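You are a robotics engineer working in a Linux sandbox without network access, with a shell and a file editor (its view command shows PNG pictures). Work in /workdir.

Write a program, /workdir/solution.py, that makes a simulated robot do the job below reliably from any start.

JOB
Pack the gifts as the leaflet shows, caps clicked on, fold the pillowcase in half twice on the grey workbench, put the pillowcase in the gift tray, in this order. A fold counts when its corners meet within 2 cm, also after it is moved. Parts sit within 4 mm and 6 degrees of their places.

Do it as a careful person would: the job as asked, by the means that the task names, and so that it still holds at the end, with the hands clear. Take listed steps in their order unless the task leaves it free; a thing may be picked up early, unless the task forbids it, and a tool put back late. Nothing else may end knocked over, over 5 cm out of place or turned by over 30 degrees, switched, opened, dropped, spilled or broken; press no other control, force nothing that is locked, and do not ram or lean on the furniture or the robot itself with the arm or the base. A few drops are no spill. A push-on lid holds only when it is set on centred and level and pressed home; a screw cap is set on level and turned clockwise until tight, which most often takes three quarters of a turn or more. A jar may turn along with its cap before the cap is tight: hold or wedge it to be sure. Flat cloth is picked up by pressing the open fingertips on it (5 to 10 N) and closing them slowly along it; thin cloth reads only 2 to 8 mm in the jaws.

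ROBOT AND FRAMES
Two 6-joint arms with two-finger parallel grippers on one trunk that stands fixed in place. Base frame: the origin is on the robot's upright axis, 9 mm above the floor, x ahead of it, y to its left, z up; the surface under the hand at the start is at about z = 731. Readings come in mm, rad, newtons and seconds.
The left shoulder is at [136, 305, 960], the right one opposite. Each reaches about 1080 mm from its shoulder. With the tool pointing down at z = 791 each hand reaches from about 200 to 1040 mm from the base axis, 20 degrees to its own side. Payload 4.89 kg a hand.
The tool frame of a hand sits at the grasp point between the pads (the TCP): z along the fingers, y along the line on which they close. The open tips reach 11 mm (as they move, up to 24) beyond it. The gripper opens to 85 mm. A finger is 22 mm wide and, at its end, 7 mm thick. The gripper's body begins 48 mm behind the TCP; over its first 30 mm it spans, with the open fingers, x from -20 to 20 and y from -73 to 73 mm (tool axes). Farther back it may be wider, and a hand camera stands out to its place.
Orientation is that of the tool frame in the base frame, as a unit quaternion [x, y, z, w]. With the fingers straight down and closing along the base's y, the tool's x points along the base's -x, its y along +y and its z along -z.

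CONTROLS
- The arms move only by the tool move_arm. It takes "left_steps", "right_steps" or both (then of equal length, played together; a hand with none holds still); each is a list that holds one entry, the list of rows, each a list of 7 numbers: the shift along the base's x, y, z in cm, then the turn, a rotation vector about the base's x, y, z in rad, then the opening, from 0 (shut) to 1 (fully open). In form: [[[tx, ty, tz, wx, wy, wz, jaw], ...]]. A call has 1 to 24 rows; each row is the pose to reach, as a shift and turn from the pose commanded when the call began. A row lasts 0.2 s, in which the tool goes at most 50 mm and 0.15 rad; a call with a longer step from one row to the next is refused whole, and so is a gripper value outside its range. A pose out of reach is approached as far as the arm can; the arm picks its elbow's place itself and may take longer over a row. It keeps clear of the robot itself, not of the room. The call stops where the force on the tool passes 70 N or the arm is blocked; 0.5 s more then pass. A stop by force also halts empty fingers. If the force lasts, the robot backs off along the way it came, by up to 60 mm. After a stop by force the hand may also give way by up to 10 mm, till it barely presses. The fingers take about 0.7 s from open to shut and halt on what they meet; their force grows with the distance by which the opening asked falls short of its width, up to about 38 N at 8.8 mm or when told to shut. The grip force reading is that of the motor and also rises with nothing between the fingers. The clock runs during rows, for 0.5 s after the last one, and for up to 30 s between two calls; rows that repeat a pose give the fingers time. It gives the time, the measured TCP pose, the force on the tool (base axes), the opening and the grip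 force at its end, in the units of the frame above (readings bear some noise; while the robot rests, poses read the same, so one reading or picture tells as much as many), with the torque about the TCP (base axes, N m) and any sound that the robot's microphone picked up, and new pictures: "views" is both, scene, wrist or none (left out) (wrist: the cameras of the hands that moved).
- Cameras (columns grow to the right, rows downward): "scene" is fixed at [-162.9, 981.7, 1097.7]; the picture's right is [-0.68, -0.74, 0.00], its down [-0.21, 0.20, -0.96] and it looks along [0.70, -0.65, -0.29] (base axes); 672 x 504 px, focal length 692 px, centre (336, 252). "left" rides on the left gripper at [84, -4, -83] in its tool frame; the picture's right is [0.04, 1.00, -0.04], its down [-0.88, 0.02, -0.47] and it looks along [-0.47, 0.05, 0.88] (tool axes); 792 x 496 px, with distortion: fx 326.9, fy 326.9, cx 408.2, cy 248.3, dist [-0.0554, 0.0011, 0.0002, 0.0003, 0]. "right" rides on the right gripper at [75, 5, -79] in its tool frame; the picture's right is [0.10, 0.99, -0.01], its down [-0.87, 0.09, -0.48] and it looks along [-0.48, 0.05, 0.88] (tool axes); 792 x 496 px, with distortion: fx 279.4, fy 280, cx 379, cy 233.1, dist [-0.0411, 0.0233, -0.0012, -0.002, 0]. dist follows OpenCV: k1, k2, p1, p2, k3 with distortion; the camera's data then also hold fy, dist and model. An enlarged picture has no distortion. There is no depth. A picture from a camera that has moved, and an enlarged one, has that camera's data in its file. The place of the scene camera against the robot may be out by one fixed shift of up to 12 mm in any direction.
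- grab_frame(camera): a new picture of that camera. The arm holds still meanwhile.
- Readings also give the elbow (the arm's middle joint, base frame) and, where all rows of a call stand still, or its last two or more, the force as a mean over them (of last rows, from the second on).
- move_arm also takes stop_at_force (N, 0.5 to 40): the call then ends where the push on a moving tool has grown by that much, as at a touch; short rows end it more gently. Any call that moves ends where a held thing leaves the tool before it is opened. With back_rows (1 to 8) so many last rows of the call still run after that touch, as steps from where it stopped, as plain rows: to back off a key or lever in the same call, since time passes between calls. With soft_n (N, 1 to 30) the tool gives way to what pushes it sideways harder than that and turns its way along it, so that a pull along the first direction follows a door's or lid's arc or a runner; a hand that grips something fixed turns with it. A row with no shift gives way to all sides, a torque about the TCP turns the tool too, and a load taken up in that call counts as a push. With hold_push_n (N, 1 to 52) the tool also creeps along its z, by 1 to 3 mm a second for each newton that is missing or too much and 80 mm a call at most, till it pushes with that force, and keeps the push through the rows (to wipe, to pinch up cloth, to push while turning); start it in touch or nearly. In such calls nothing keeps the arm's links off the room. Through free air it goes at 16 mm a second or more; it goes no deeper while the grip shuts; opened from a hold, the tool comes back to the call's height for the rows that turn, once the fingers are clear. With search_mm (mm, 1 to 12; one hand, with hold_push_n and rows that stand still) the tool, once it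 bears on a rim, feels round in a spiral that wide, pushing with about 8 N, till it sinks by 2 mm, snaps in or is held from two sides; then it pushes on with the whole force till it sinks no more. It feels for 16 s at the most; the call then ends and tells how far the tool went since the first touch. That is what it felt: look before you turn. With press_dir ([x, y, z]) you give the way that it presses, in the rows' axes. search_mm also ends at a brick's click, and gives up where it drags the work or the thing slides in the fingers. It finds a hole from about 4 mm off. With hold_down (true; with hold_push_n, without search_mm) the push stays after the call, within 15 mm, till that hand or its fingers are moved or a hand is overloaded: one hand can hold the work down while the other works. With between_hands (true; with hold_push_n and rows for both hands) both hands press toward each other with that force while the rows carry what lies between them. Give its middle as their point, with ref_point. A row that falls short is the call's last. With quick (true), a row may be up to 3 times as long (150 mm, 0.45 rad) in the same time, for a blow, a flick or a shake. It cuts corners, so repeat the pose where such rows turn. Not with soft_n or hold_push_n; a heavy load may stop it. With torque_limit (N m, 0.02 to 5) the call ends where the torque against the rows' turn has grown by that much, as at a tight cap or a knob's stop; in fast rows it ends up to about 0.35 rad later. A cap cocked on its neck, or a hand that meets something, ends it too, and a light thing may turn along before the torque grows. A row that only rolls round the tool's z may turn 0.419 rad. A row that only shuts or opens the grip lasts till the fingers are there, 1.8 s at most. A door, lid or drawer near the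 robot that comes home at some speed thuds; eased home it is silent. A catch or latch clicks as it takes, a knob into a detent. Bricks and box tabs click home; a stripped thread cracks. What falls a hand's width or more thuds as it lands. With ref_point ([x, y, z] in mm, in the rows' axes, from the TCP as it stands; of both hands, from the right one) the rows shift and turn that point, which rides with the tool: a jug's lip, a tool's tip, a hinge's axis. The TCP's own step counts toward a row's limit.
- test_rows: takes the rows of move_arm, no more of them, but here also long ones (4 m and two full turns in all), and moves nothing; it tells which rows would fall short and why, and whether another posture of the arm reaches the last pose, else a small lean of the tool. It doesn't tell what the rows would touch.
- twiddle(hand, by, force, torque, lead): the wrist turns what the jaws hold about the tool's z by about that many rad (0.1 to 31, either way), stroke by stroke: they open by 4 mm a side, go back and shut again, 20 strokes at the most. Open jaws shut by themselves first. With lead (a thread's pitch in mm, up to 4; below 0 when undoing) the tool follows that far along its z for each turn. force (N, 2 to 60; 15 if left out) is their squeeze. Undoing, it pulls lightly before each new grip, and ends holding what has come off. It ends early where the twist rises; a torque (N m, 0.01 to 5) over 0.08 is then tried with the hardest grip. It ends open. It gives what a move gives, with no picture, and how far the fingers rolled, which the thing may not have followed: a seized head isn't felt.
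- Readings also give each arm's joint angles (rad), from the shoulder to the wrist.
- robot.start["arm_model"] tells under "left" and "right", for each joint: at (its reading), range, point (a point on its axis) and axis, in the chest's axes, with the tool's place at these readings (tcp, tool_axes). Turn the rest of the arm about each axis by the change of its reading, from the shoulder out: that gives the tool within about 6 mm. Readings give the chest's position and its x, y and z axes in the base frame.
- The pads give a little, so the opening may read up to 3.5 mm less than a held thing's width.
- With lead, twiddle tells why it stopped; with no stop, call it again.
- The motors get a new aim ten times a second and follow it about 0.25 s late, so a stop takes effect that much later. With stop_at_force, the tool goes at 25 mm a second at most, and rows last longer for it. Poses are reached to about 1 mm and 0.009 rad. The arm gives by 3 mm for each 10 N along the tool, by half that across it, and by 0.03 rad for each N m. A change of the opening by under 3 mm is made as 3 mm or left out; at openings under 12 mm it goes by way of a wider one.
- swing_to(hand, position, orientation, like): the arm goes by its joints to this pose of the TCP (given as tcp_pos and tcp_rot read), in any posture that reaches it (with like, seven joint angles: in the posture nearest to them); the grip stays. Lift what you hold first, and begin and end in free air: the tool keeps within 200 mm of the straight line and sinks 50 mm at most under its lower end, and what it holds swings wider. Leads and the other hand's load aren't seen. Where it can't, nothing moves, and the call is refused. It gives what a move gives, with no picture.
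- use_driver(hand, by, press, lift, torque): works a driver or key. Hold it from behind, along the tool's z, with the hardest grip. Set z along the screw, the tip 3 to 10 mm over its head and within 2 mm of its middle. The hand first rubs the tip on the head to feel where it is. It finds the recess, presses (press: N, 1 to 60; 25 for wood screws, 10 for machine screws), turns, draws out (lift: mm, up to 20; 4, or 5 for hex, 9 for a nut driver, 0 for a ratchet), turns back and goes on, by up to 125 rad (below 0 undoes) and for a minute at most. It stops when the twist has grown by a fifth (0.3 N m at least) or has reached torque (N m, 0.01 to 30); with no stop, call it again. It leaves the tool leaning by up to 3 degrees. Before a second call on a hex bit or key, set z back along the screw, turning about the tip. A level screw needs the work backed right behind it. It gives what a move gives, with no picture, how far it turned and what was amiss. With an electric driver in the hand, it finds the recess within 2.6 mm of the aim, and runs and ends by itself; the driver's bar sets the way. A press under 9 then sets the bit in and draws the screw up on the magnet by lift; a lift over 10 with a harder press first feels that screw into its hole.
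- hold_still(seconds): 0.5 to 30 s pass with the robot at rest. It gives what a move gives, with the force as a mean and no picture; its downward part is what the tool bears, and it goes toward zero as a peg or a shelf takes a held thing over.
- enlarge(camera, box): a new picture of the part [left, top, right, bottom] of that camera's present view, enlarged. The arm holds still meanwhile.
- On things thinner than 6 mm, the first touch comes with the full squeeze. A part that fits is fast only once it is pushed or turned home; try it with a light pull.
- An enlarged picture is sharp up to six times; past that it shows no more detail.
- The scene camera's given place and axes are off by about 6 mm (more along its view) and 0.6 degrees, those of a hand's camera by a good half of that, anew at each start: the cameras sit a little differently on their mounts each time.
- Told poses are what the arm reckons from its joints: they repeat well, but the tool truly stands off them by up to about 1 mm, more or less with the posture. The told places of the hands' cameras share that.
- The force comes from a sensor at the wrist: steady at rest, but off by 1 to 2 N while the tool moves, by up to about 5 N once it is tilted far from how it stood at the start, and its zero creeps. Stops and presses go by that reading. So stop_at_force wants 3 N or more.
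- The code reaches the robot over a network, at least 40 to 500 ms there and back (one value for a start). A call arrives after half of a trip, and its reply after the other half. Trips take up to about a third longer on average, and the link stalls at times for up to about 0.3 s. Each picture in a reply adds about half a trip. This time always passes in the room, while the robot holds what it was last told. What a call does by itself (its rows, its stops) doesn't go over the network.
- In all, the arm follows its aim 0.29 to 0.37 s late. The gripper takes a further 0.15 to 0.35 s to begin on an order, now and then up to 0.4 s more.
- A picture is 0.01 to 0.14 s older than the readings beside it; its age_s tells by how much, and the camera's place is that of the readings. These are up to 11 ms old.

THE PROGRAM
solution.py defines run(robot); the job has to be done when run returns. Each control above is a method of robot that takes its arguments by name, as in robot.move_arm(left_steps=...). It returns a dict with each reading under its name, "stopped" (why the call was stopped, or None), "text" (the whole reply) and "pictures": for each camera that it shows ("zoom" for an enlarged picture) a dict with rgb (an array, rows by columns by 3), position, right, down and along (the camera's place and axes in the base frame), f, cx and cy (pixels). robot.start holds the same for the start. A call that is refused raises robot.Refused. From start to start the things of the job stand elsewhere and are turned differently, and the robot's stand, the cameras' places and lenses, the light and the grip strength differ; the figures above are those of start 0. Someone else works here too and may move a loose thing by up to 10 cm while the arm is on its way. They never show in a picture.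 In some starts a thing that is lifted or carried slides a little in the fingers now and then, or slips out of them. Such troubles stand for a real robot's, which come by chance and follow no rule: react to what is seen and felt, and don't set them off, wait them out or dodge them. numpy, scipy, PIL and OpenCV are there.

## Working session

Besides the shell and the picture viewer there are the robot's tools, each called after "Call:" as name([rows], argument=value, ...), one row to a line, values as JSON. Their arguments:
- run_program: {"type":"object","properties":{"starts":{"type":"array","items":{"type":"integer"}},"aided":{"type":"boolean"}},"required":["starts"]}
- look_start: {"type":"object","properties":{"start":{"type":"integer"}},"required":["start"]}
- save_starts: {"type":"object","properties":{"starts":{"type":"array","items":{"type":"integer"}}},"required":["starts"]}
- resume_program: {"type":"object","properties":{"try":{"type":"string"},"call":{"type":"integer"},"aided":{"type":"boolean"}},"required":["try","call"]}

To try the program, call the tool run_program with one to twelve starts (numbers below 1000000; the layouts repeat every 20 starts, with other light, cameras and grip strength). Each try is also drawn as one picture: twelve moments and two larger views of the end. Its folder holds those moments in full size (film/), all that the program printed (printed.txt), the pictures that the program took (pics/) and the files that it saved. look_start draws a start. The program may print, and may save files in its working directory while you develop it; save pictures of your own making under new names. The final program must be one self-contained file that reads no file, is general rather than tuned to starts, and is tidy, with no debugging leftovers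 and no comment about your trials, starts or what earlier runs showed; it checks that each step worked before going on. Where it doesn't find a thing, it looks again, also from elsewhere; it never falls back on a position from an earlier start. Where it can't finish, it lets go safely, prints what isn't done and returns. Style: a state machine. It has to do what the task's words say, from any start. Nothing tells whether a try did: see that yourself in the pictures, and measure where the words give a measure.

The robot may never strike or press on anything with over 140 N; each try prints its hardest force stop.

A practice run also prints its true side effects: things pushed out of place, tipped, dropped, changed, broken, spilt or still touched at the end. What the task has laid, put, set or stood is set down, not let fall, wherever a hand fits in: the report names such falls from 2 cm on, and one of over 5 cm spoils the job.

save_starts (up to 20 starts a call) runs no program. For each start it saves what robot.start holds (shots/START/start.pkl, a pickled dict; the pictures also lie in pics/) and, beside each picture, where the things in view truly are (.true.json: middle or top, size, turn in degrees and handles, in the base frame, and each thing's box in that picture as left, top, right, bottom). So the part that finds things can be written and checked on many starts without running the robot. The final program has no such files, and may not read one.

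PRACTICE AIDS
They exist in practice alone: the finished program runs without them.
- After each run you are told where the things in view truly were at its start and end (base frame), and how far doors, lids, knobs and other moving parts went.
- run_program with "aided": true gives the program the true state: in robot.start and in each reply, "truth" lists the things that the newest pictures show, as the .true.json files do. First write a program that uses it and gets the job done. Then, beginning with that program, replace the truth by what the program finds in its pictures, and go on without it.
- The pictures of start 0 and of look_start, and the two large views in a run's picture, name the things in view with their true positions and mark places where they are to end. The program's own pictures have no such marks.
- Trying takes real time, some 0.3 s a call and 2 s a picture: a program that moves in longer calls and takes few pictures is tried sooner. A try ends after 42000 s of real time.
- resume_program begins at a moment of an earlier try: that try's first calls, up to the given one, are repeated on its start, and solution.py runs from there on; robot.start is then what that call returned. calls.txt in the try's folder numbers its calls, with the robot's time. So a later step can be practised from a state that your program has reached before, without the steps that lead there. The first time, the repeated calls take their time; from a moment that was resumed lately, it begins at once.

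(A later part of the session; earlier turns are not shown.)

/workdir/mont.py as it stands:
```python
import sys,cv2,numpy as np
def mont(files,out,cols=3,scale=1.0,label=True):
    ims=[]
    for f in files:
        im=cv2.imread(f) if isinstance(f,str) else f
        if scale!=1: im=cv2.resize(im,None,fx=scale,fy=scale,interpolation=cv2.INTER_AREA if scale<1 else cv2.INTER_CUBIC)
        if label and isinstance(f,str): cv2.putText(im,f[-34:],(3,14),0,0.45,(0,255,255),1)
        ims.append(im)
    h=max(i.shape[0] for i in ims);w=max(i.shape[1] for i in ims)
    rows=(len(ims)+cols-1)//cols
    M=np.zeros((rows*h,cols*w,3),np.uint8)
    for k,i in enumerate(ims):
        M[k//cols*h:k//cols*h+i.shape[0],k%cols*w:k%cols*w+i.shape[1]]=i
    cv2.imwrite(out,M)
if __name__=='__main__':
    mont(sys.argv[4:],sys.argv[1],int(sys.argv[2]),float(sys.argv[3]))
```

View /workdir/v/scene.jpg

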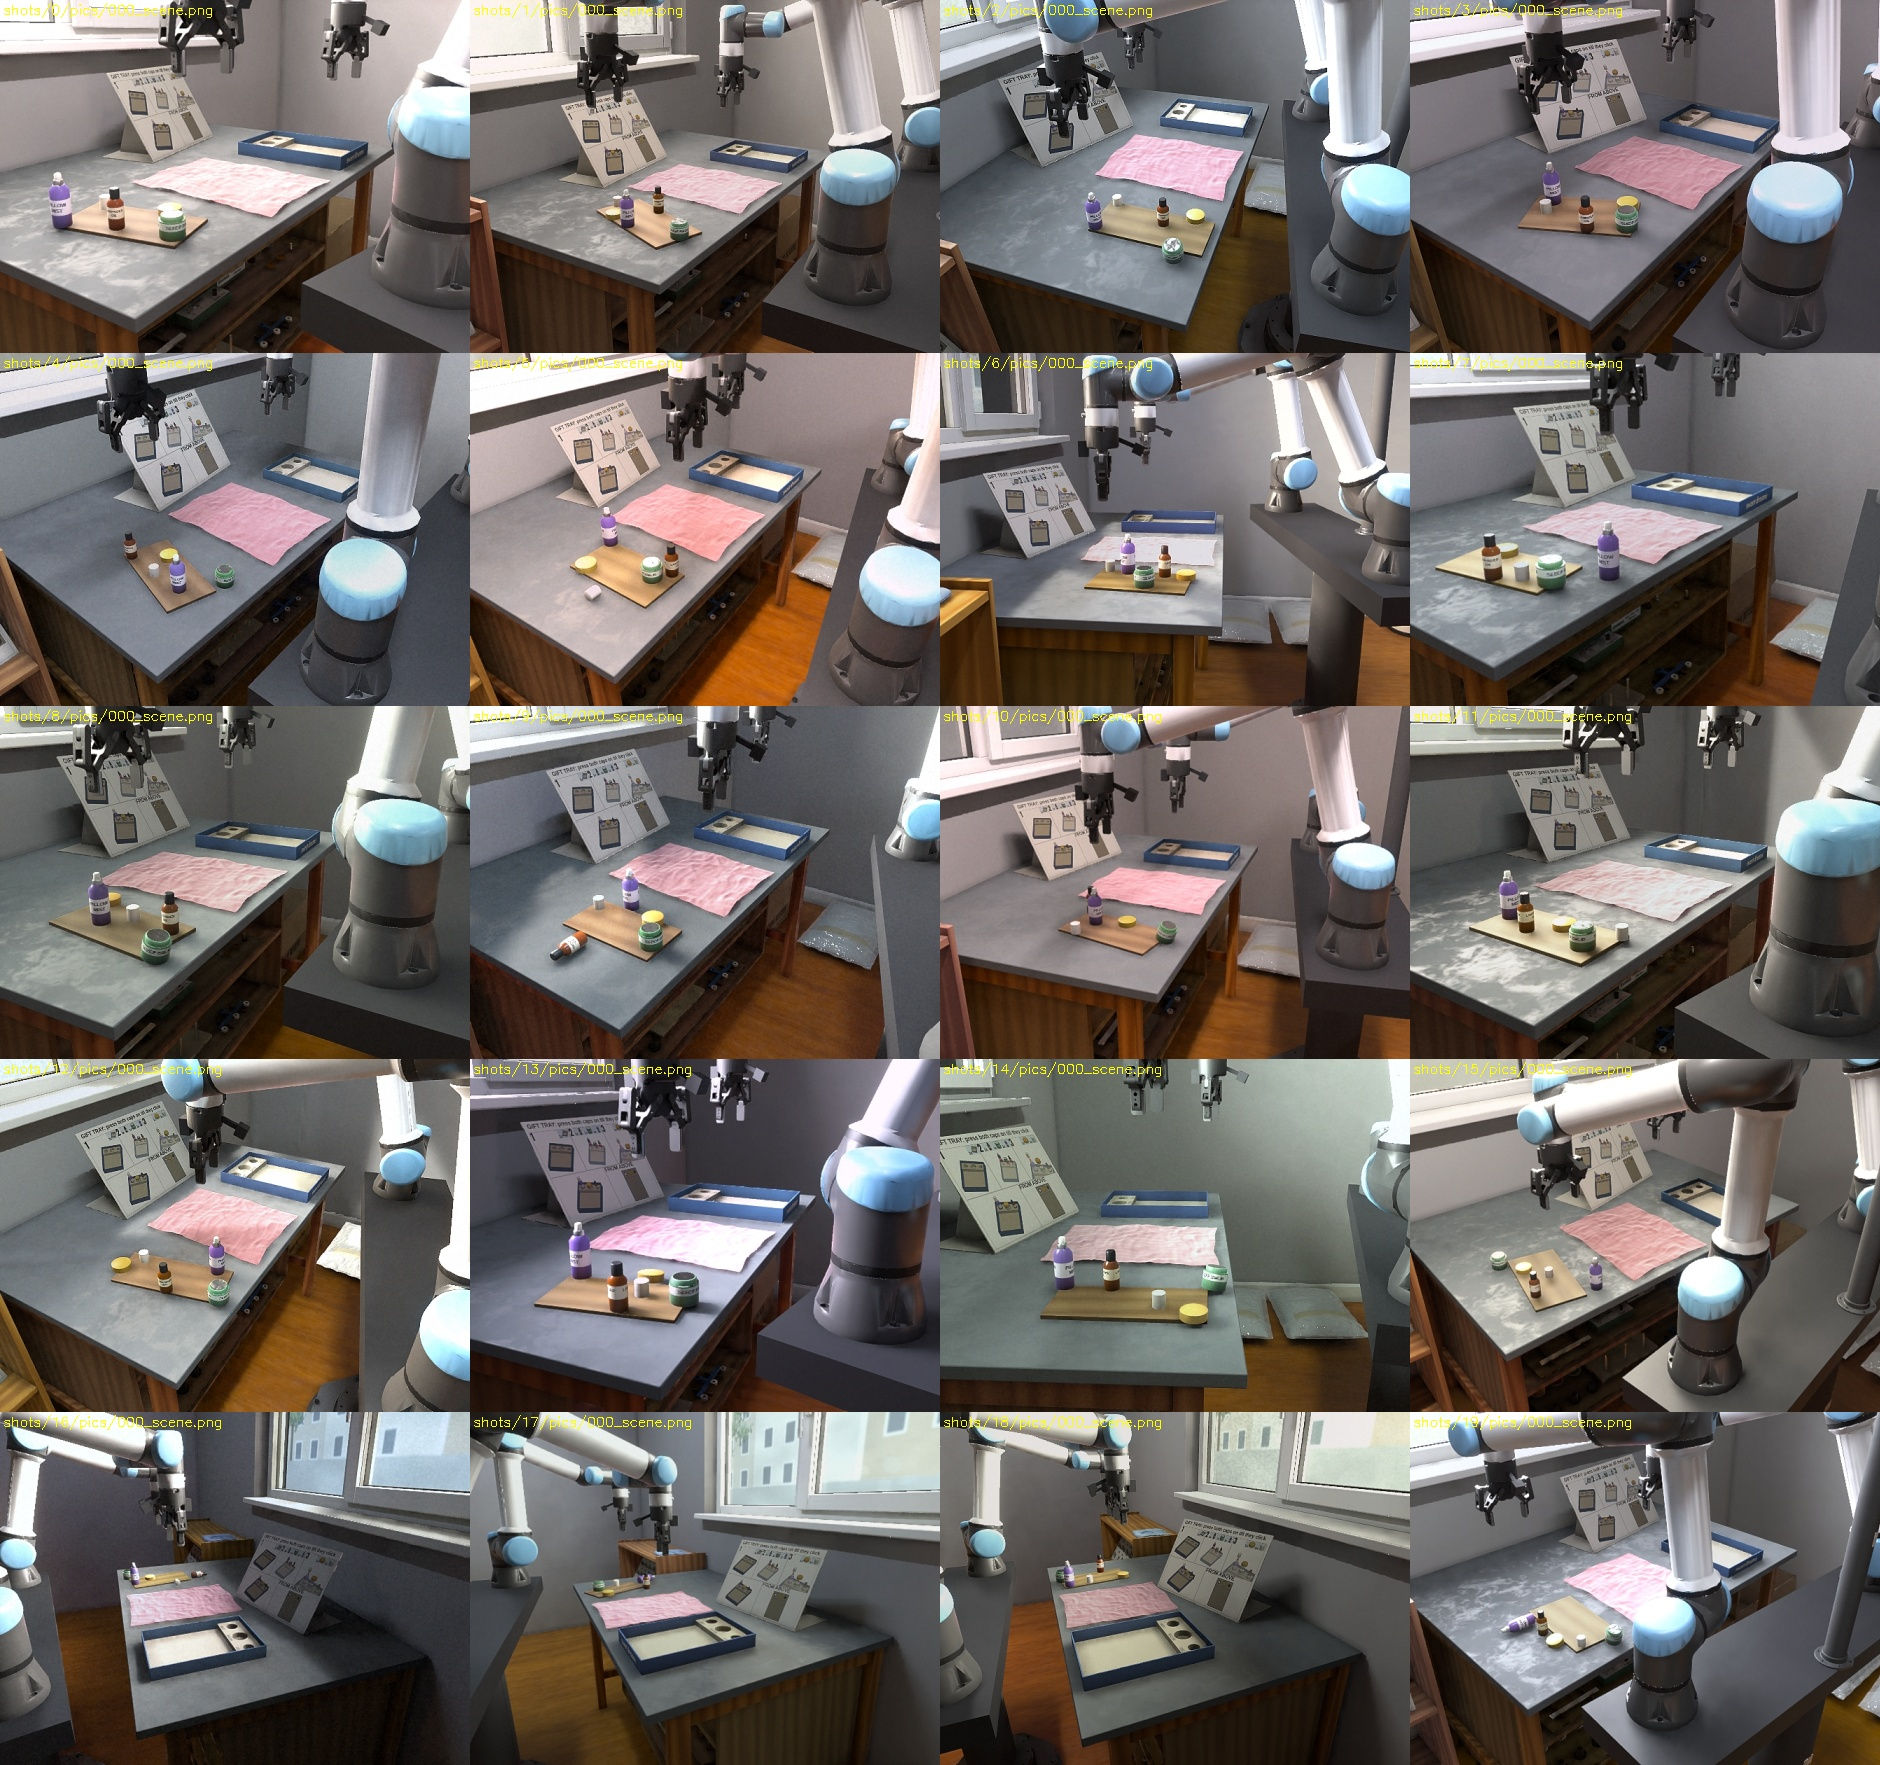

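```bash
cd /workdir; cat > solution.py <<'E'
import numpy as np, cv2
from scipy.spatial.transform import Rotation as R
def run(robot):
    r=robot.enlarge(camera='scene',box=[140,85,320,240])
    print(r['text'], {k:v for k,v in r['pictures']['zoom'].items() if k!='rgb'}, r['pictures']['zoom']['rgb'].shape)
    r=robot.enlarge(camera='scene',box=[50,230,290,360])
    r=robot.enlarge(camera='left',box=[320,180,530,400])
    print(r['text'], {k:v for k,v in r['pictures']['zoom'].items() if k!='rgb'}, r['pictures']['zoom']['rgb'].shape)
    # right hand: look at the leaflet
    rows=[[1*(i+1),0.5*(i+1),0,0,-0.07*(i+1),0,1] for i in range(10)]
    r=robot.move_arm(right_steps=[rows],views='wrist')
    print(r['text'])
    print({k:v for k,v in r.items() if k not in('text','pictures')})
    r=robot.enlarge(camera='right',box=[250,120,550,340])
    print(dir(robot))
E
```

```text
(no output)
```

Call:
run_program(starts=[0], aided=true)

```text
start 0: the program ran to its end; ended at 4 s after 5 calls; force stops 0; side effects: none; picture: runs/003_start0/film.png
truly, at the start (base frame, mm): pillow mist bottle middle [692.0, 629.0, 791.0], turned -49.0 degrees; sleep balm jar middle [500.0, 507.0, 761.0], turned 4.0 degrees; lavender oil bottle middle [606.0, 560.0, 779.0], turned 139.0 degrees; white spray cap middle [718.0, 522.0, 753.0], turned -111.0 degrees; balm lid middle [599.0, 443.0, 747.0], turned 126.0 degrees; pillowcase middle [688.0, 191.0, 731.0], its own corners [[452.0, 298.0, 732.0], [520.0, 4.0, 732.0], [914.0, 90.0, 733.0], [846.0, 383.0, 732.0]], 100% lying open; grey workbench top [865.0, 203.0, 731.0], turned -76.0 degrees; gift tray top [715.0, -178.0, 735.0], turned -76.0 degrees; small gift board middle [616.0, 522.0, 735.0],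 turned -65.0 degrees
truly, at the end (base frame, mm): pillow mist bottle middle [692.0, 629.0, 791.0], turned -49.0 degrees; sleep balm jar middle [500.0, 507.0, 761.0], turned 4.0 degrees; lavender oil bottle middle [606.0, 560.0, 779.0], turned 139.0 degrees; white spray cap middle [718.0, 522.0, 753.0], turned -111.0 degrees; balm lid middle [599.0, 443.0, 747.0], turned 126.0 degrees; pillowcase middle [688.0, 191.0, 731.0], its own corners [[452.0, 298.0, 732.0], [520.0, 4.0, 732.0], [914.0, 90.0, 733.0], [846.0, 383.0, 732.0]], 100% lying open; grey workbench top [865.0, 203.0, 731.0], turned -76.0 degrees; gift tray top [715.0, -178.0, 735.0], turned -76.0 degrees; small gift board middle [616.0, 522.0, 735.0], turned -65.0 degrees; gift tray middle [753.0, -169.0, 751.0], turned -76.0 degrees
tcp_pos': [573.2, 92.3, 1003.8], 'right_tcp_rot': [0.002, 0.939, 0.001, 0.343], 'right_contact_force': [0.9, -0.6, -0.4], 'right_wrist_torque': [0.04, 0.04, 0.05], 'right_opening': 85.0, 'right_gripper_force': 0.1, 'right_joint angles': [0.745, 0.463, 0.0, 1.655, 2.67, 2.021, 0.62], 'right_elbow': [194.9, -286.0, 1340.0], "right joints allow a turn about the tool's z of": [2.443, -3.665], 'chest position': [0.1, 0.2, 960.1], 'chest axes': [[1.0, 0.0, -0.0001], [0.0, 1.0, 0.0], [0.0001, 0.0, 1.0]], 'truth': [{'name': 'pillow mist bottle', 'centre': [692.0, 629.0, 791.0], 'size': [37.0, 37.0, 104.0], 'yaw': -49.0, 'tilt': 0, 'foot_top_z': [739.0, 843.0]}, {'name': 'sleep balm jar', 'centre': [500.0, 507.0, 761.0], 'size': [49.0, 49.0, 45.0], 'yaw': 4.0, 'tilt': 0, 'foot_top_z': [739.0, 784.0]}, {'name': 'lavender oil bottle', 'centre': [606.0, 560.0, 779.0], 'size': [31.0, 31.0, 80.0], 'yaw': 139.0, 'tilt': 0, 'foot_top_z': [739.0, 819.0]}, {'name': 'white spray cap', 'centre':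 [718.0, 522.0, 753.0], 'size': [25.0, 25.0, 28.0], 'yaw': -111.0, 'tilt': 0, 'foot_top_z': [739.0, 767.0]}, {'name': 'balm lid', 'centre': [599.0, 443.0, 747.0], 'size': [49.0, 49.0, 16.0], 'yaw': 126.0, 'tilt': 0, 'foot_top_z': [739.0, 755.0]}, {'name': 'pillowcase', 'centre': [688.0, 191.0, 731.0], 'corners': [[914.0, 90.0, 733.0], [846.0, 383.0, 732.0], [452.0, 298.0, 732.0], [520.0, 4.0, 732.0]], 'top_z': 733.0, 'own_corners': [[452.0, 298.0, 732.0], [520.0, 4.0, 732.0], [914.0, 90.0, 733.0], [846.0, 383.0, 732.0]], 'lies_open': 1.0}, {'name': 'grey workbench', 'top': [865.0, 203.0, 731.0], 'size': [1190.0, 800.0], 'yaw': -76.0}, {'name': 'gift tray', 'top': [715.0, -178.0, 735.0], 'size': [214.0, 247.0], 'yaw': -76.0}, {'name': 'small gift board', 'centre': [616.0, 522.0, 735.0], 'size': [140.0, 265.0, 8.0], 'yaw': -65.0, 'tilt': 0, 'foot_top_z': [731.0, 739.0]}, {'name': 'gift tray', 'centre': [753.0, -169.0, 751.0], 'size': [223.0, 335.0, 40.0], 'yaw': -76.0, 'tilt': 0, 'foot_top_z': [731.0, 771.0]}]}
['Refused', '__class__', '__copy__', '__deepcopy__', '__delattr__', '__dict__', '__dir__', '__doc__', '__eq__', '__firstlineno__', '__format__', '__ge__', '__getattr__', '__getattribute__', '__getstate__', '__gt__', '__hash__', '__init__', '__init_subclass__', '__le__', '__lt__', '__module__', '__ne__', '__new__', '__reduce__', '__reduce_ex__', '__repr__', '__setattr__', '__sizeof__', '__static_attributes__', '__str__', '__subclasshook__', '__weakref__', '_answer', '_n', 'start']
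```

```bash
cd /workdir; ls -R runs/003_start0; cut -c1-1200 runs/003_start0/printed.txt | head -80; cat runs/003_start0/calls.txt | cut -c1-200
```

```text
runs/003_start0:
calls.txt
film
film.png
pics
printed.txt
solution.py

runs/003_start0/film:
00_0s.png
01_0s.png
02_0s.png
03_0s.png
04_0s.png
05_0s.png
06_4s.png
07_4s.png
08_4s.png
09_4s.png
10_4s.png
11_4s.png

runs/003_start0/pics:
000_left.json
000_left.png
000_right.json
000_right.png
000_scene.json
000_scene.png
001_zoom.json
001_zoom.png
002_zoom.json
002_zoom.png
003_zoom.json
003_zoom.png
004_right.json
004_right.png
005_zoom.json
005_zoom.png
3.25 times; it has an f, cx and cy of its own {'position': array([-162.9,  981.7, 1097.7]), 'right': array([-0.6772, -0.7358,  0.    ]), 'down': array([-0.2145,  0.1974, -0.9566]), 'along': array([ 0.7038, -0.6478, -0.2915]), 'f': 2251.3, 'cx': 680.7, 'cy': 543.0, 'age_s': 0.035} (504, 672, 3)
2.23 times; it has an f, cx and cy of its own {'position': array([ 333.9,  490.1, 1125.4]), 'right': array([-0.0397,  0.9987,  0.0335]), 'down': array([0.8808, 0.0192, 0.473 ]), 'along': array([ 0.4718,  0.0483, -0.8804]), 'f': 728.0, 'cx': 357.4, 'cy': 153.5, 'age_s': 0.031} (498, 792, 3)
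time_s: 3.5
left_tcp_pos: [417.4, 493.4, 1042.7]
left_tcp_rot: [0.0, 1.0, -0.001, 0.0]
left_contact_force: [0.1, 0.2, 0.1]
left_wrist_torque: [-0.04, 0.0, 0.0]
left_opening: 85.0
left_gripper_force: 0.0
left_joint angles: [-0.579, -0.349, 0.0, 2.11, 1.761, 1.569, -0.579]
left_elbow: [-58.2, 335.0, 1359.0]
right_tcp_pos: [573.2, 92.3, 1003.8]
right_tcp_rot: [0.002, 0.939, 0.001, 0.343]
right_contact_force: [0.9, -0.6, -0.4]
right_wrist_torque: [0.04, 0.04, 0.05]
right_opening: 85.0
right_gripper_force: 0.1
right_joint angles: [0.745, 0.463, 0.0, 1.655, 2.67, 2.021, 0.62]
right_elbow: [194.9, -286.0, 1340.0]
right joints allow a turn about the tool's z of: [2.443, -3.665]
chest position: [0.1, 0.2, 960.1]
chest axes: [[1.0, 0.0, -0.0001], [0.0, 1.0, 0.0], [0.0001, 0.0, 1.0]]
{'stopped': None, 'time_s': 3.5, 'left_tcp_pos': [417.4, 493.4, 1042.7], 'left_tcp_rot': [0.0, 1.0, -0.001, 0.0], 'left_contact_force': [0.1, 0.2, 0.1], 'left_wrist_torque': [-0.04, 0.0, 0.0], 'left_opening': 85.0, 'left_gripper_force': 0.0, 'left_joint angles': [-0.579, -0.349, 0.0, 2.11, 1.761, 1.569, -0.579], 'left_elbow': [-58.2, 335.0, 1359.0], 'right_tcp_pos': [573.2, 92.3, 1003.8], 'right_tcp_rot': [0.002, 0.939, 0.001, 0.343], 'right_contact_force': [0.9, -0.6, -0.4], 'right_wrist_torque': [0.04, 0.04, 0.05], 'right_opening': 85.0, 'right_gripper_force': 0.1, 'right_joint angles': [0.745, 0.463, 0.0, 1.655, 2.67, 2.021, 0.62], 'right_elbow': [194.9, -286.0, 1340.0], "right joints allow a turn about the tool's z of": [2.443, -3.665], 'chest position': [0.1, 0.2, 960.1], 'chest axes': [[1.0, 0.0, -0.0001], [0.0, 1.0, 0.0], [0.0001, 0.0, 1.0]], 'truth': [{'name': 'pillow mist bottle', 'centre': [692.0, 629.0, 791.0], 'size': [37.0, 37.0, 104.0], 'yaw': -49.0, 'tilt': 0, 'foot_top_z': [739.0, 843.0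]}, {'name': 'sleep balm jar', 'centre': [500.0, 507.0, 761.0], 'size': [49.0, 49.0, 45.0], 'yaw': 4.0, 'tilt': 0, 'foot_top_z': [739.0, 784.0]}, {'name': 'lavender oil bottle', 'cent
['Refused', '__class__', '__copy__', '__deepcopy__', '__delattr__', '__dict__', '__dir__', '__doc__', '__eq__', '__firstlineno__', '__format__', '__ge__', '__getattr__', '__getattribute__', '__getstate__', '__gt__', '__hash__', '__init__', '__init_subclass__', '__le__', '__lt__', '__module__', '__ne__', '__new__', '__reduce__', '__reduce_ex__', '__repr__', '__setattr__', '__sizeof__', '__static_attributes__', '__str__', '__subclasshook__', '__weakref__', '_answer', '_n', 'start']
1 0.1 s enlarge
2 0.4 s enlarge
3 0.7 s enlarge
4 3.5 s move_arm
5 3.8 s enlarge
```

View /workdir/runs/003_start0/film.png

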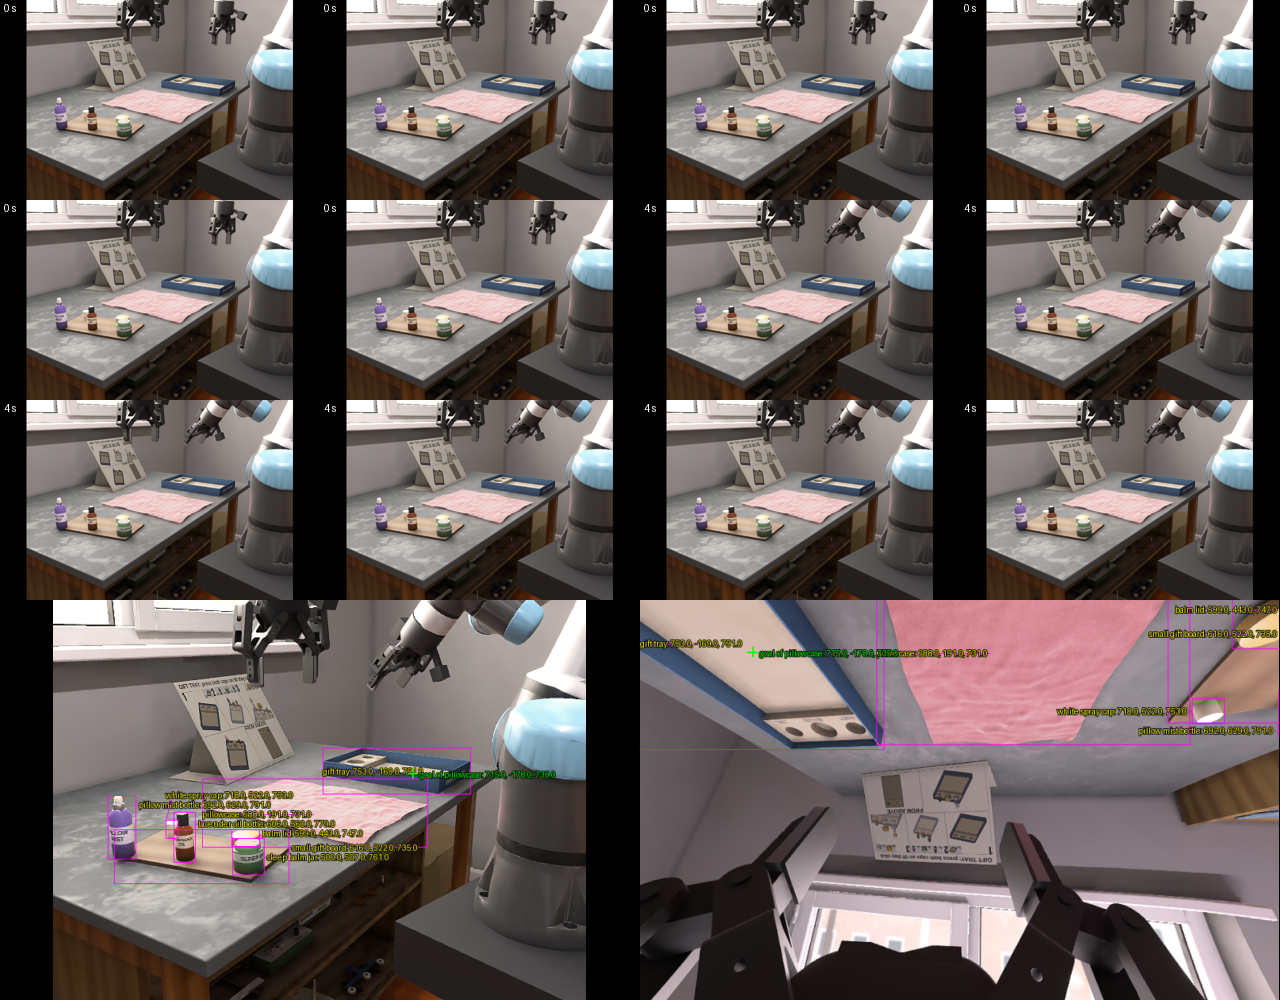

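```bash
cd /workdir && python3 -c "
import cv2
from mont import mont
p='runs/003_start0/pics/'
a=cv2.rotate(cv2.imread(p+'005_zoom.png'),cv2.ROTATE_180)
cv2.imwrite('v/leaf.png',cv2.resize(a[0:360,150:650],None,fx=2.5,fy=2.5,interpolation=cv2.INTER_CUBIC))
mont([p+'001_zoom.png',p+'002_zoom.png',p+'003_zoom.png'],'v/a.jpg',2)
"
```

```text
(no output)
```

View /workdir/v/leaf.png

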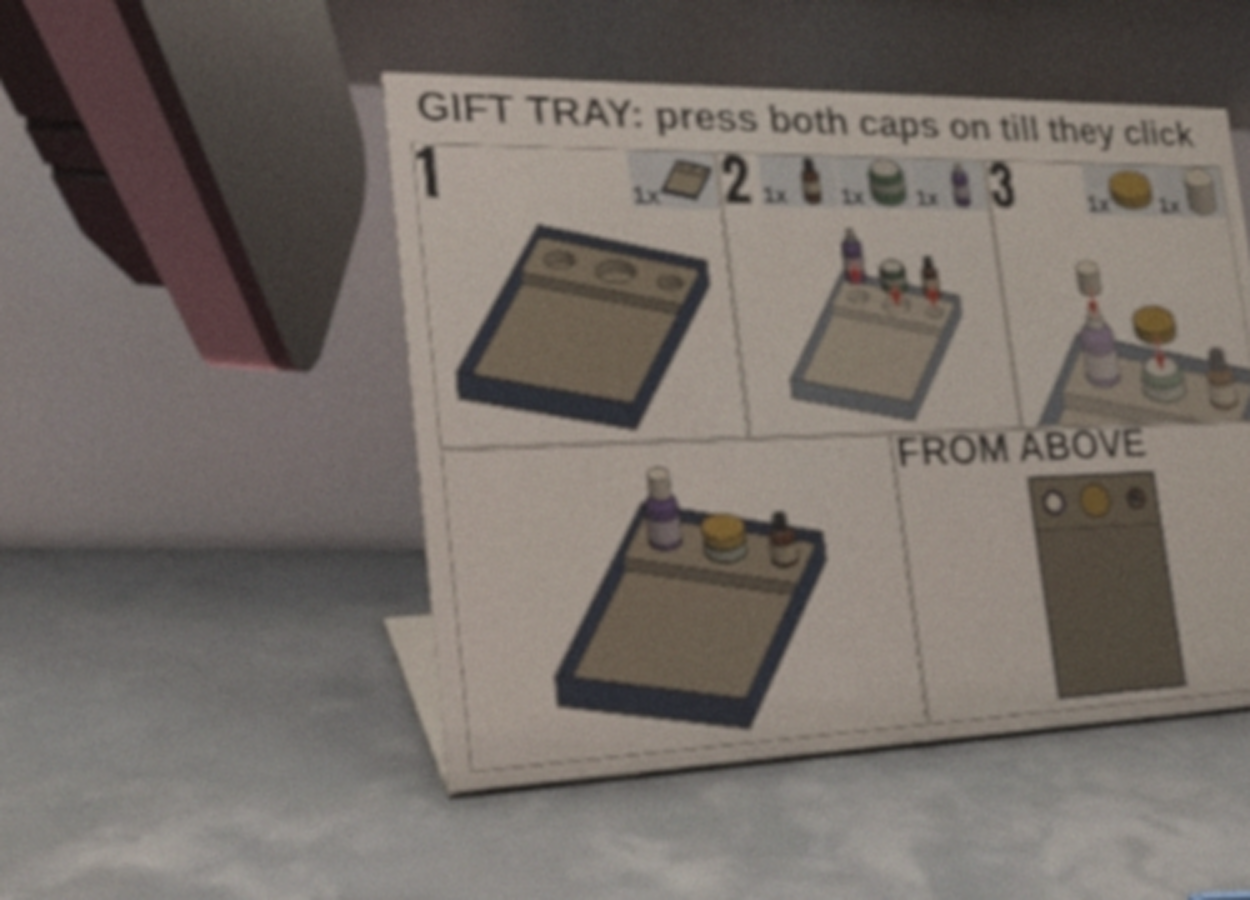

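View /workdir/v/a.jpg

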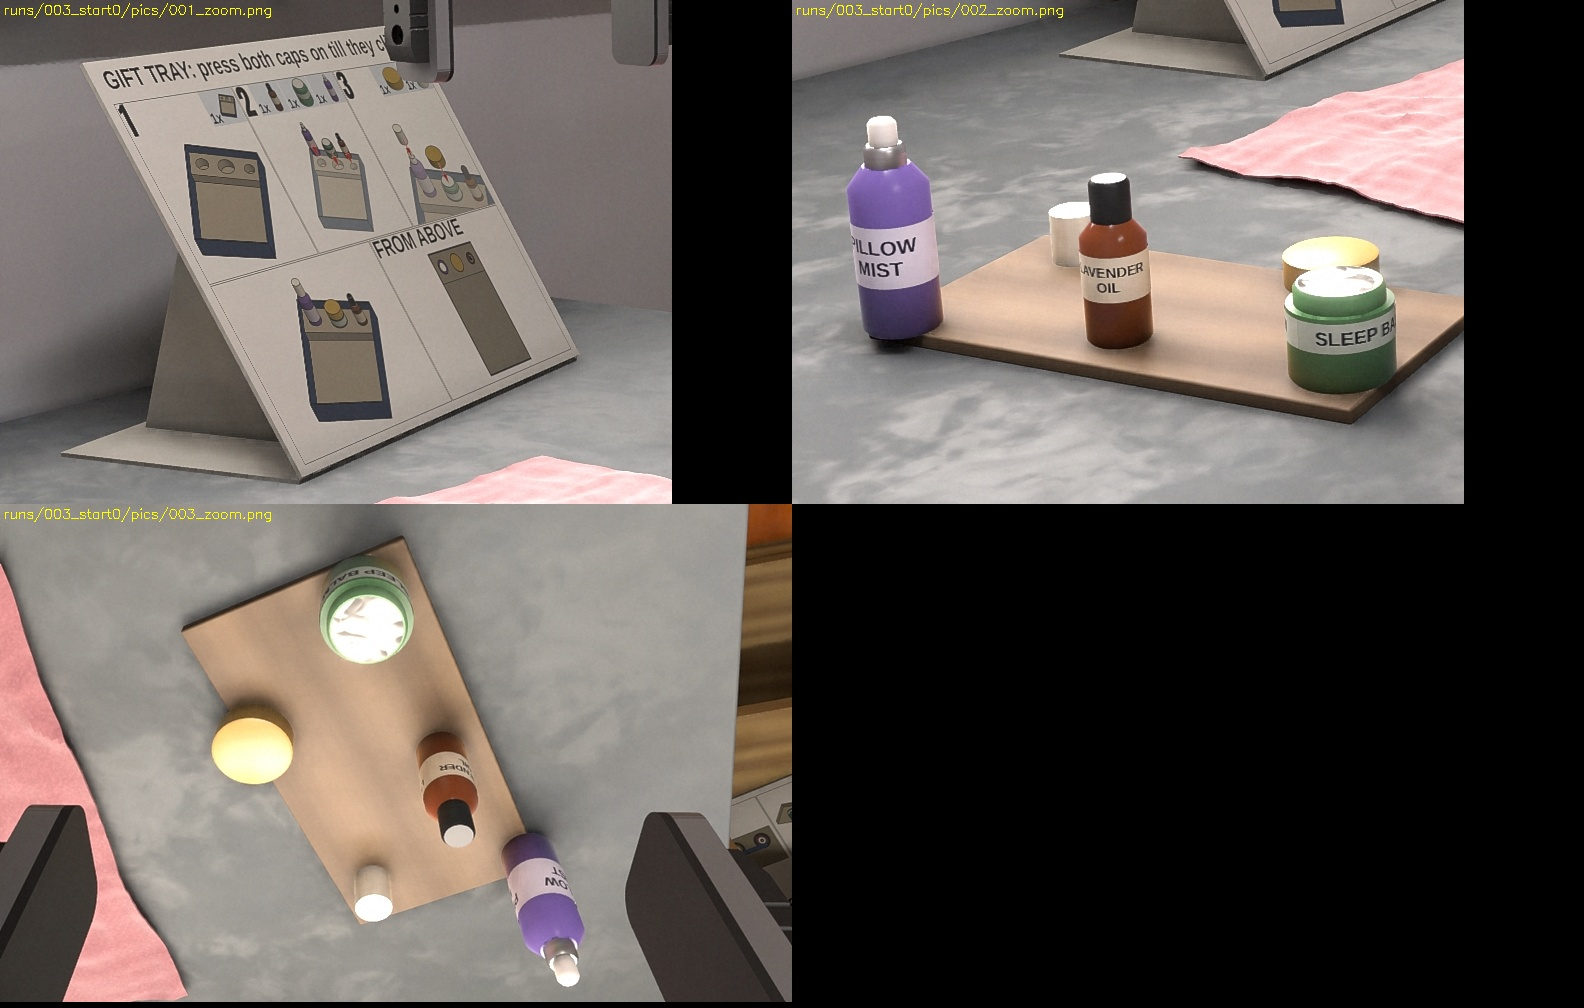

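```bash
mkdir -p /workdir/src /workdir/exp && cd /workdir && cat > exp/base.py <<'E'
import time, pickle
import numpy as np, cv2
from scipy.spatial.transform import Rotation as R
np.set_printoptions(precision=1, suppress=True, linewidth=150)
HANDS=('left','right')
DOWN=R.from_quat([0,1,0,0])
Z=np.array([0,0,1.])
def down(yaw=0.0): return R.from_rotvec([0,0,yaw])*DOWN
def unit(v): v=np.asarray(v,float); return v/np.linalg.norm(v)
class Rig:
    def __init__(s,robot):
        s.robot=robot; s.last=robot.start; s.truth={}; s.t0=time.time(); s.n=0
        s.take(robot.start,False)
        s.aim={h:s.pose(h) for h in HANDS}
        s.jaw={h:(0.0 if s.last[h+'_gripper_force']>10 else min(85.,s.last[h+'_opening'])) for h in HANDS}
    def take(s,r,count=True):
        s.n+=count
        if 'left_tcp_pos' in r: s.last=r
        for t in r.get('truth') or []:
            s.truth[t['name']+('_top' if 'top' in t else '')]=t
        return r
    def pose(s,h): return np.array(s.last[h+'_tcp_pos']),R.from_quat(s.last[h+'_tcp_rot'])
    def log(s,tag,hands=HANDS):
        r=s.last
        extra={k:v for k,v in r.items() if not k.startswith(('left','right','chest')) and k not in('text','pictures','truth','time_s','stopped','arm_model')}
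        print(f"[{s.n}] {tag} t={r['time_s']} real={time.time()-s.t0:.0f}",*[f"{h[0]}:{r[h+'_tcp_pos']} F{r[h+'_contact_force']} o{r[h+'_opening']} g{r[h+'_gripper_force']}" for h in hands],r['stopped'] or '',extra or '')
    def play(s,paths,views=None,**kw):
        n=max(len(p) for p in paths.values())
        for a in range(0,n,24):
            args={}
            for h,p in paths.items():
                p=p+[p[-1]]*(n-len(p)); p0,r0=s.aim[h]
                args[h+'_steps']=[[[*((q-p0)/10).tolist(),*(r*r0.inv()).as_rotvec().tolist(),float(j/85)] for q,r,j in p[a:a+24]]]
            if views and a+24>=n: args['views']=views
            r=s.take(s.robot.move_arm(**args,**kw))
            for h,p in paths.items():
                q,ro,j=p[min(a+23,len(p)-1)]
                s.jaw[h]=j
                s.aim[h]=s.pose(h) if (r['stopped'] or 'hold_push_n' in kw or 'soft_n' in kw) else (q,ro)
            if r['stopped']: break
        return r
    def line(s,h,pos=None,rot=None,jaw=None,step=40,turn=0.14,n=None,start=None):
        p0,r0=start[:2] if start else s.aim[h]
        pos=p0 if pos is None else np.array(pos,float); rot=r0 if rot is None else rot
        jaw=(start[2] if start else s.jaw[h]) if jaw is None else jaw
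        w=(rot*r0.inv()).as_rotvec()
        n=n or max(1,int(np.ceil(max(np.linalg.norm(pos-p0)/step,np.linalg.norm(w)/turn))))
        return [(p0+(pos-p0)*k/n,R.from_rotvec(w*k/n)*r0,jaw) for k in range(1,n+1)]
    def go(s,h,pos=None,rot=None,jaw=None,step=40,turn=0.14,n=None,**kw):
        return s.play({h:s.line(h,pos,rot,jaw,step,turn,n)},**kw)
    def shot(s,cam): return s.take(s.robot.grab_frame(camera=cam))['pictures'][cam]
    def zoom(s,cam,box): return s.take(s.robot.enlarge(camera=cam,box=[int(b) for b in box]))['pictures']['zoom']
    def scene_zoom(s,p,half):
        if not hasattr(s,'sc'): s.sc=s.robot.start['pictures'].get('scene') or s.shot('scene')
        c=s.sc; d=np.array(p)-c['position']; z=d@c['along']
        u=c['cx']+c['f']*(d@c['right'])/z; v=c['cy']+c['f']*(d@c['down'])/z; k=half*c['f']/z
        return s.zoom('scene',[max(0,u-k),max(0,v-k*.75),min(671,u+k),min(503,v+k*.75)])
E
cat > exp/c1.py <<'E'
def pinch(g,h,opening):
    p,r=g.aim[h]
    g.go(h,p-[0,0,40],step=4,stop_at_force=4); g.log('touch',[h])
    p,r=g.aim[h]
    g.play({h:[(p,r,opening)]*2+[(p,r,j) for j in np.linspace(opening,0,8)[1:]]},hold_push_n=7); g.log('pinch',[h])
def run(robot):
    g=Rig(robot)
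    C=np.array(g.truth['pillowcase']['own_corners']); zt=g.truth['grey workbench_top']['top'][2]
    nl,nr,fr,fl=C
    ex=unit((fl+fr-nl-nr)*[1,1,0]); ey=np.cross(Z,ex); yaw=np.arctan2(ex[1],ex[0])
    op=34
    tilt=R.from_rotvec(-ey*0.35)
    pl=fl-ex*25-ey*27; pr=fr-ex*25+ey*27
    pl[2]=pr[2]=zt+45
    P={'left':pl,'right':pr}
    g.play({h:g.line(h,P[h]+[0,0,100],tilt*down(yaw),op) for h in HANDS}); g.log('above')
    g.play({h:g.line(h,P[h]) for h in HANDS},views='wrist'); g.log('near')
    for h in HANDS: pinch(g,h,op)
    g.shot('left'); g.scene_zoom(pl,120)
    S={h:g.aim[h] for h in HANDS}
    E={'left':nl+ex*8-ey*27,'right':nr+ex*8+ey*27}
    def path(h,ts):
        p0,r0=S[h]; e=E[h].copy(); e[2]=p0[2]+8
        return [(p0+(e-p0)*(1-np.cos(np.pi*t))/2+Z*120*np.sin(np.pi*t),r0,0) for t in ts]
    T=np.linspace(0,1,31)[1:]
    for a in range(0,30,10):
        g.play({h:path(h,T[a:a+10]) for h in HANDS}); g.log('arc')
        g.scene_zoom(C.mean(0)+[0,0,50],300); print(g.truth['pillowcase'])
    g.shot('left')
    g.play({h:g.line(h,jaw=30) for h in HANDS}); g.log('open')
    g.play({h:g.line(h,g.aim[h][0]+[0,0,200],down(yaw)) for h in HANDS},views='wrist'); g.log('up')
    g.scene_zoom(C.mean(0)+[0,0,50],300); print(g.truth['pillowcase'])
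E
cat exp/base.py exp/c1.py > solution.py
```

```text
(no output)
```

Call:
run_program(starts=[4], aided=true)

```text
start 4: the program ran to its end; ended at 34 s after 18 calls; force stops 0; side effects: none; picture: runs/004_start4/film.png
truly, at the start (base frame, mm): pillow mist bottle middle [480.0, 418.0, 795.0], turned -55.0 degrees; sleep balm jar middle [420.0, 324.0, 759.0], turned -165.0 degrees; lavender oil bottle middle [671.0, 408.0, 784.0], turned -78.0 degrees; white spray cap middle [567.0, 419.0, 759.0], turned 160.0 degrees; balm lid middle [593.0, 349.0, 754.0], turned -82.0 degrees; pillowcase middle [576.0, 43.0, 738.0], its own corners [[369.0, 198.0, 739.0], [372.0, -104.0, 739.0], [774.0, -105.0, 740.0], [772.0, 196.0, 739.0]], 100% lying open; grey workbench top [751.0, 16.0, 738.0], turned -89.0 degrees; gift tray top [525.0, -323.0, 742.0], turned -89.0 degrees; gift tray middle [562.0, -323.0, 757.0], turned -89.0 degrees; small gift board middle [555.0, 390.0, 742.0], turned -106.0 degrees; gift set leaflet middle [945.0, 4.0, 875.0], turned -80.0 degrees
truly, at the end (base frame, mm): pillow mist bottle middle [480.0, 418.0, 795.0], turned -55.0 degrees; sleep balm jar middle [420.0, 324.0, 759.0], turned -165.0 degrees; lavender oil bottle middle [671.0, 408.0, 784.0], turned -78.0 degrees; white spray cap middle [567.0, 419.0, 759.0], turned 160.0 degrees; balm lid middle [593.0, 349.0, 754.0], turned -82.0 degrees; pillowcase middle [442.0, 45.0, 741.0], its own corners [[383.0, 197.0, 739.0], [390.0, -104.0, 739.0], [420.0, -83.0, 749.0], [405.0, 188.0, 743.0]], 48% lying open; grey workbench top [751.0, 16.0, 738.0], turned -89.0 degrees; gift tray top [525.0, -323.0, 742.0], turned -89.0 degrees; small gift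 board middle [555.0, 390.0, 742.0], turned -106.0 degrees; gift tray middle [562.0, -323.0, 757.0], turned -89.0 degrees
n the row's line, as far along as the tool got"}
[4] pinch t=10.2 real=16 l:[747.9, 168.4, 764.9] F[0.8, -1.0, 6.7] o2.3 g40.0  
[5] touch t=12.2 real=20 r:[749.3, -78.2, 764.5] F[0.8, 0.2, 0.9] o33.9 g0.1 stopped in row 7 (right hand): the force on the tool changed by as much as was asked; the commanded pose now lies on the row's line, as far along as the tool got {'stopped in row 7 (right hand)': "the force on the tool changed by as much as was asked; the commanded pose now lies on the row's line, as far along as the tool got"}
[6] pinch t=19.7 real=45 r:[750.4, -75.1, 765.2] F[0.1, 6.1, 8.4] o5.5 g6.7  
[9] arc t=22.9 real=60 l:[654.9, 167.1, 870.0] F[0.2, -7.5, 0.3] o2.3 g40.0 r:[658.0, -75.5, 866.9] F[0.5, 8.1, -0.4] o5.5 g7.1  
{'name': 'pillowcase', 'centre': [563.0, 46.0, 768.0], 'corners': [[691.0, -84.0, 836.0], [680.0, 173.0, 834.0], [383.0, 197.0, 739.0], [391.0, -105.0, 739.0]], 'top_z': 861.0, 'own_corners': [[383.0, 197.0, 739.0], [391.0, -105.0, 739.0], [691.0, -84.0, 836.0], [680.0, 173.0, 834.0]], 'lies_open': 0.75}
[11] arc t=26.0 real=73 l:[469.8, 167.2, 874.7] F[1.1, -11.9, 0.3] o2.3 g39.2 r:[472.3, -75.4, 871.2] F[0.9, 13.2, -0.1] o2.0 g40.0  
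{'name': 'pillowcase', 'centre': [473.0, 45.0, 771.0], 'corners': [[540.0, -106.0, 757.0], [545.0, 189.0, 751.0], [383.0, 197.0, 739.0], [390.0, -105.0, 739.0]], 'top_z': 866.0, 'own_corners': [[383.0, 197.0, 739.0], [390.0, -105.0, 739.0], [504.0, -87.0, 839.0], [495.0, 173.0, 839.0]], 'lies_open': 0.41}
[13] arc t=28.9 real=85 l:[377.2, 167.5, 773.7] F[0.2, -13.2, 0.1] o2.3 g40.0 r:[380.9, -76.0, 770.2] F[0.5, 14.4, 1.2] o2.0 g39.4  
{'name': 'pillowcase', 'centre': [442.0, 45.0, 742.0], 'corners': [[539.0, -105.0, 745.0], [533.0, 190.0, 739.0], [362.0, 193.0, 741.0], [359.0, -85.0, 743.0]], 'top_z': 764.0, 'own_corners': [[383.0, 197.0, 739.0], [391.0, -105.0, 739.0], [413.0, -87.0, 742.0], [402.0, 178.0, 743.0]], 'lies_open': 0.48}
[16] open t=32.2 real=97 l:[377.5, 164.6, 773.4] F[-0.7, 0.4, 0.4] o30.4 g0.1 r:[380.7, -72.8, 771.4] F[1.1, 0.3, 0.0] o29.9 g0.1  
[17] up t=33.9 real=100 l:[377.0, 171.0, 972.6] F[-0.5, 0.2, 0.0] o30.4 g0.0 r:[380.2, -80.8, 968.7] F[0.4, 0.6, 0.1] o29.9 g0.0  
{'name': 'pillowcase', 'centre': [442.0, 45.0, 741.0], 'corners': [[538.0, -105.0, 745.0], [533.0, 190.0, 739.0], [362.0, 193.0, 739.0], [371.0, -100.0, 742.0]], 'top_z': 757.0, 'own_corners': [[383.0, 197.0, 739.0], [390.0, -104.0, 739.0], [420.0, -83.0, 749.0], [405.0, 188.0, 743.0]], 'lies_open': 0.48}
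```

```bash
cd /workdir; d=$(ls -d runs/* | tail -1); cat $d/printed.txt; python3 mont.py v/a.jpg 3 0.8 $(ls $d/pics/*.png | grep -v 000_)
```

```text
[1] above t=2.6 real=1 l:[746.6, 168.8, 883.0] F[-1.4, -0.3, 0.6] o33.9 g0.1 r:[749.0, -78.3, 882.6] F[1.2, 0.1, -0.4] o33.9 g0.1  
[2] near t=3.9 real=3 l:[747.4, 169.2, 783.3] F[-0.6, -0.4, -0.4] o33.9 g0.0 r:[749.3, -78.0, 783.0] F[0.8, 0.6, 0.2] o33.9 g0.1  
[3] touch t=6.0 real=6 l:[747.4, 169.3, 764.3] F[-0.8, 1.0, 0.9] o33.9 g0.5 stopped in row 7 (left hand): the force on the tool changed by as much as was asked; the commanded pose now lies on the row's line, as far along as the tool got {'stopped in row 7 (left hand)': "the force on the tool changed by as much as was asked; the commanded pose now lies on the row's line, as far along as the tool got"}
[4] pinch t=10.2 real=16 l:[747.9, 168.4, 764.9] F[0.8, -1.0, 6.7] o2.3 g40.0  
[5] touch t=12.2 real=20 r:[749.3, -78.2, 764.5] F[0.8, 0.2, 0.9] o33.9 g0.1 stopped in row 7 (right hand): the force on the tool changed by as much as was asked; the commanded pose now lies on the row's line, as far along as the tool got {'stopped in row 7 (right hand)': "the force on the tool changed by as much as was asked; the commanded pose now lies on the row's line, as far along as the tool got"}
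[6] pinch t=19.7 real=45 r:[750.4, -75.1, 765.2] F[0.1, 6.1, 8.4] o5.5 g6.7  
[9] arc t=22.9 real=60 l:[654.9, 167.1, 870.0] F[0.2, -7.5, 0.3] o2.3 g40.0 r:[658.0, -75.5, 866.9] F[0.5, 8.1, -0.4] o5.5 g7.1  
{'name': 'pillowcase', 'centre': [563.0, 46.0, 768.0], 'corners': [[691.0, -84.0, 836.0], [680.0, 173.0, 834.0], [383.0, 197.0, 739.0], [391.0, -105.0, 739.0]], 'top_z': 861.0, 'own_corners': [[383.0, 197.0, 739.0], [391.0, -105.0, 739.0], [691.0, -84.0, 836.0], [680.0, 173.0, 834.0]], 'lies_open': 0.75}
[11] arc t=26.0 real=73 l:[469.8, 167.2, 874.7] F[1.1, -11.9, 0.3] o2.3 g39.2 r:[472.3, -75.4, 871.2] F[0.9, 13.2, -0.1] o2.0 g40.0  
{'name': 'pillowcase', 'centre': [473.0, 45.0, 771.0], 'corners': [[540.0, -106.0, 757.0], [545.0, 189.0, 751.0], [383.0, 197.0, 739.0], [390.0, -105.0, 739.0]], 'top_z': 866.0, 'own_corners': [[383.0, 197.0, 739.0], [390.0, -105.0, 739.0], [504.0, -87.0, 839.0], [495.0, 173.0, 839.0]], 'lies_open': 0.41}
[13] arc t=28.9 real=85 l:[377.2, 167.5, 773.7] F[0.2, -13.2, 0.1] o2.3 g40.0 r:[380.9, -76.0, 770.2] F[0.5, 14.4, 1.2] o2.0 g39.4  
{'name': 'pillowcase', 'centre': [442.0, 45.0, 742.0], 'corners': [[539.0, -105.0, 745.0], [533.0, 190.0, 739.0], [362.0, 193.0, 741.0], [359.0, -85.0, 743.0]], 'top_z': 764.0, 'own_corners': [[383.0, 197.0, 739.0], [391.0, -105.0, 739.0], [413.0, -87.0, 742.0], [402.0, 178.0, 743.0]], 'lies_open': 0.48}
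[16] open t=32.2 real=97 l:[377.5, 164.6, 773.4] F[-0.7, 0.4, 0.4] o30.4 g0.1 r:[380.7, -72.8, 771.4] F[1.1, 0.3, 0.0] o29.9 g0.1  
[17] up t=33.9 real=100 l:[377.0, 171.0, 972.6] F[-0.5, 0.2, 0.0] o30.4 g0.0 r:[380.2, -80.8, 968.7] F[0.4, 0.6, 0.1] o29.9 g0.0  
{'name': 'pillowcase', 'centre': [442.0, 45.0, 741.0], 'corners': [[538.0, -105.0, 745.0], [533.0, 190.0, 739.0], [362.0, 193.0, 739.0], [371.0, -100.0, 742.0]], 'top_z': 757.0, 'own_corners': [[383.0, 197.0, 739.0], [390.0, -104.0, 739.0], [420.0, -83.0, 749.0], [405.0, 188.0, 743.0]], 'lies_open': 0.48}
```

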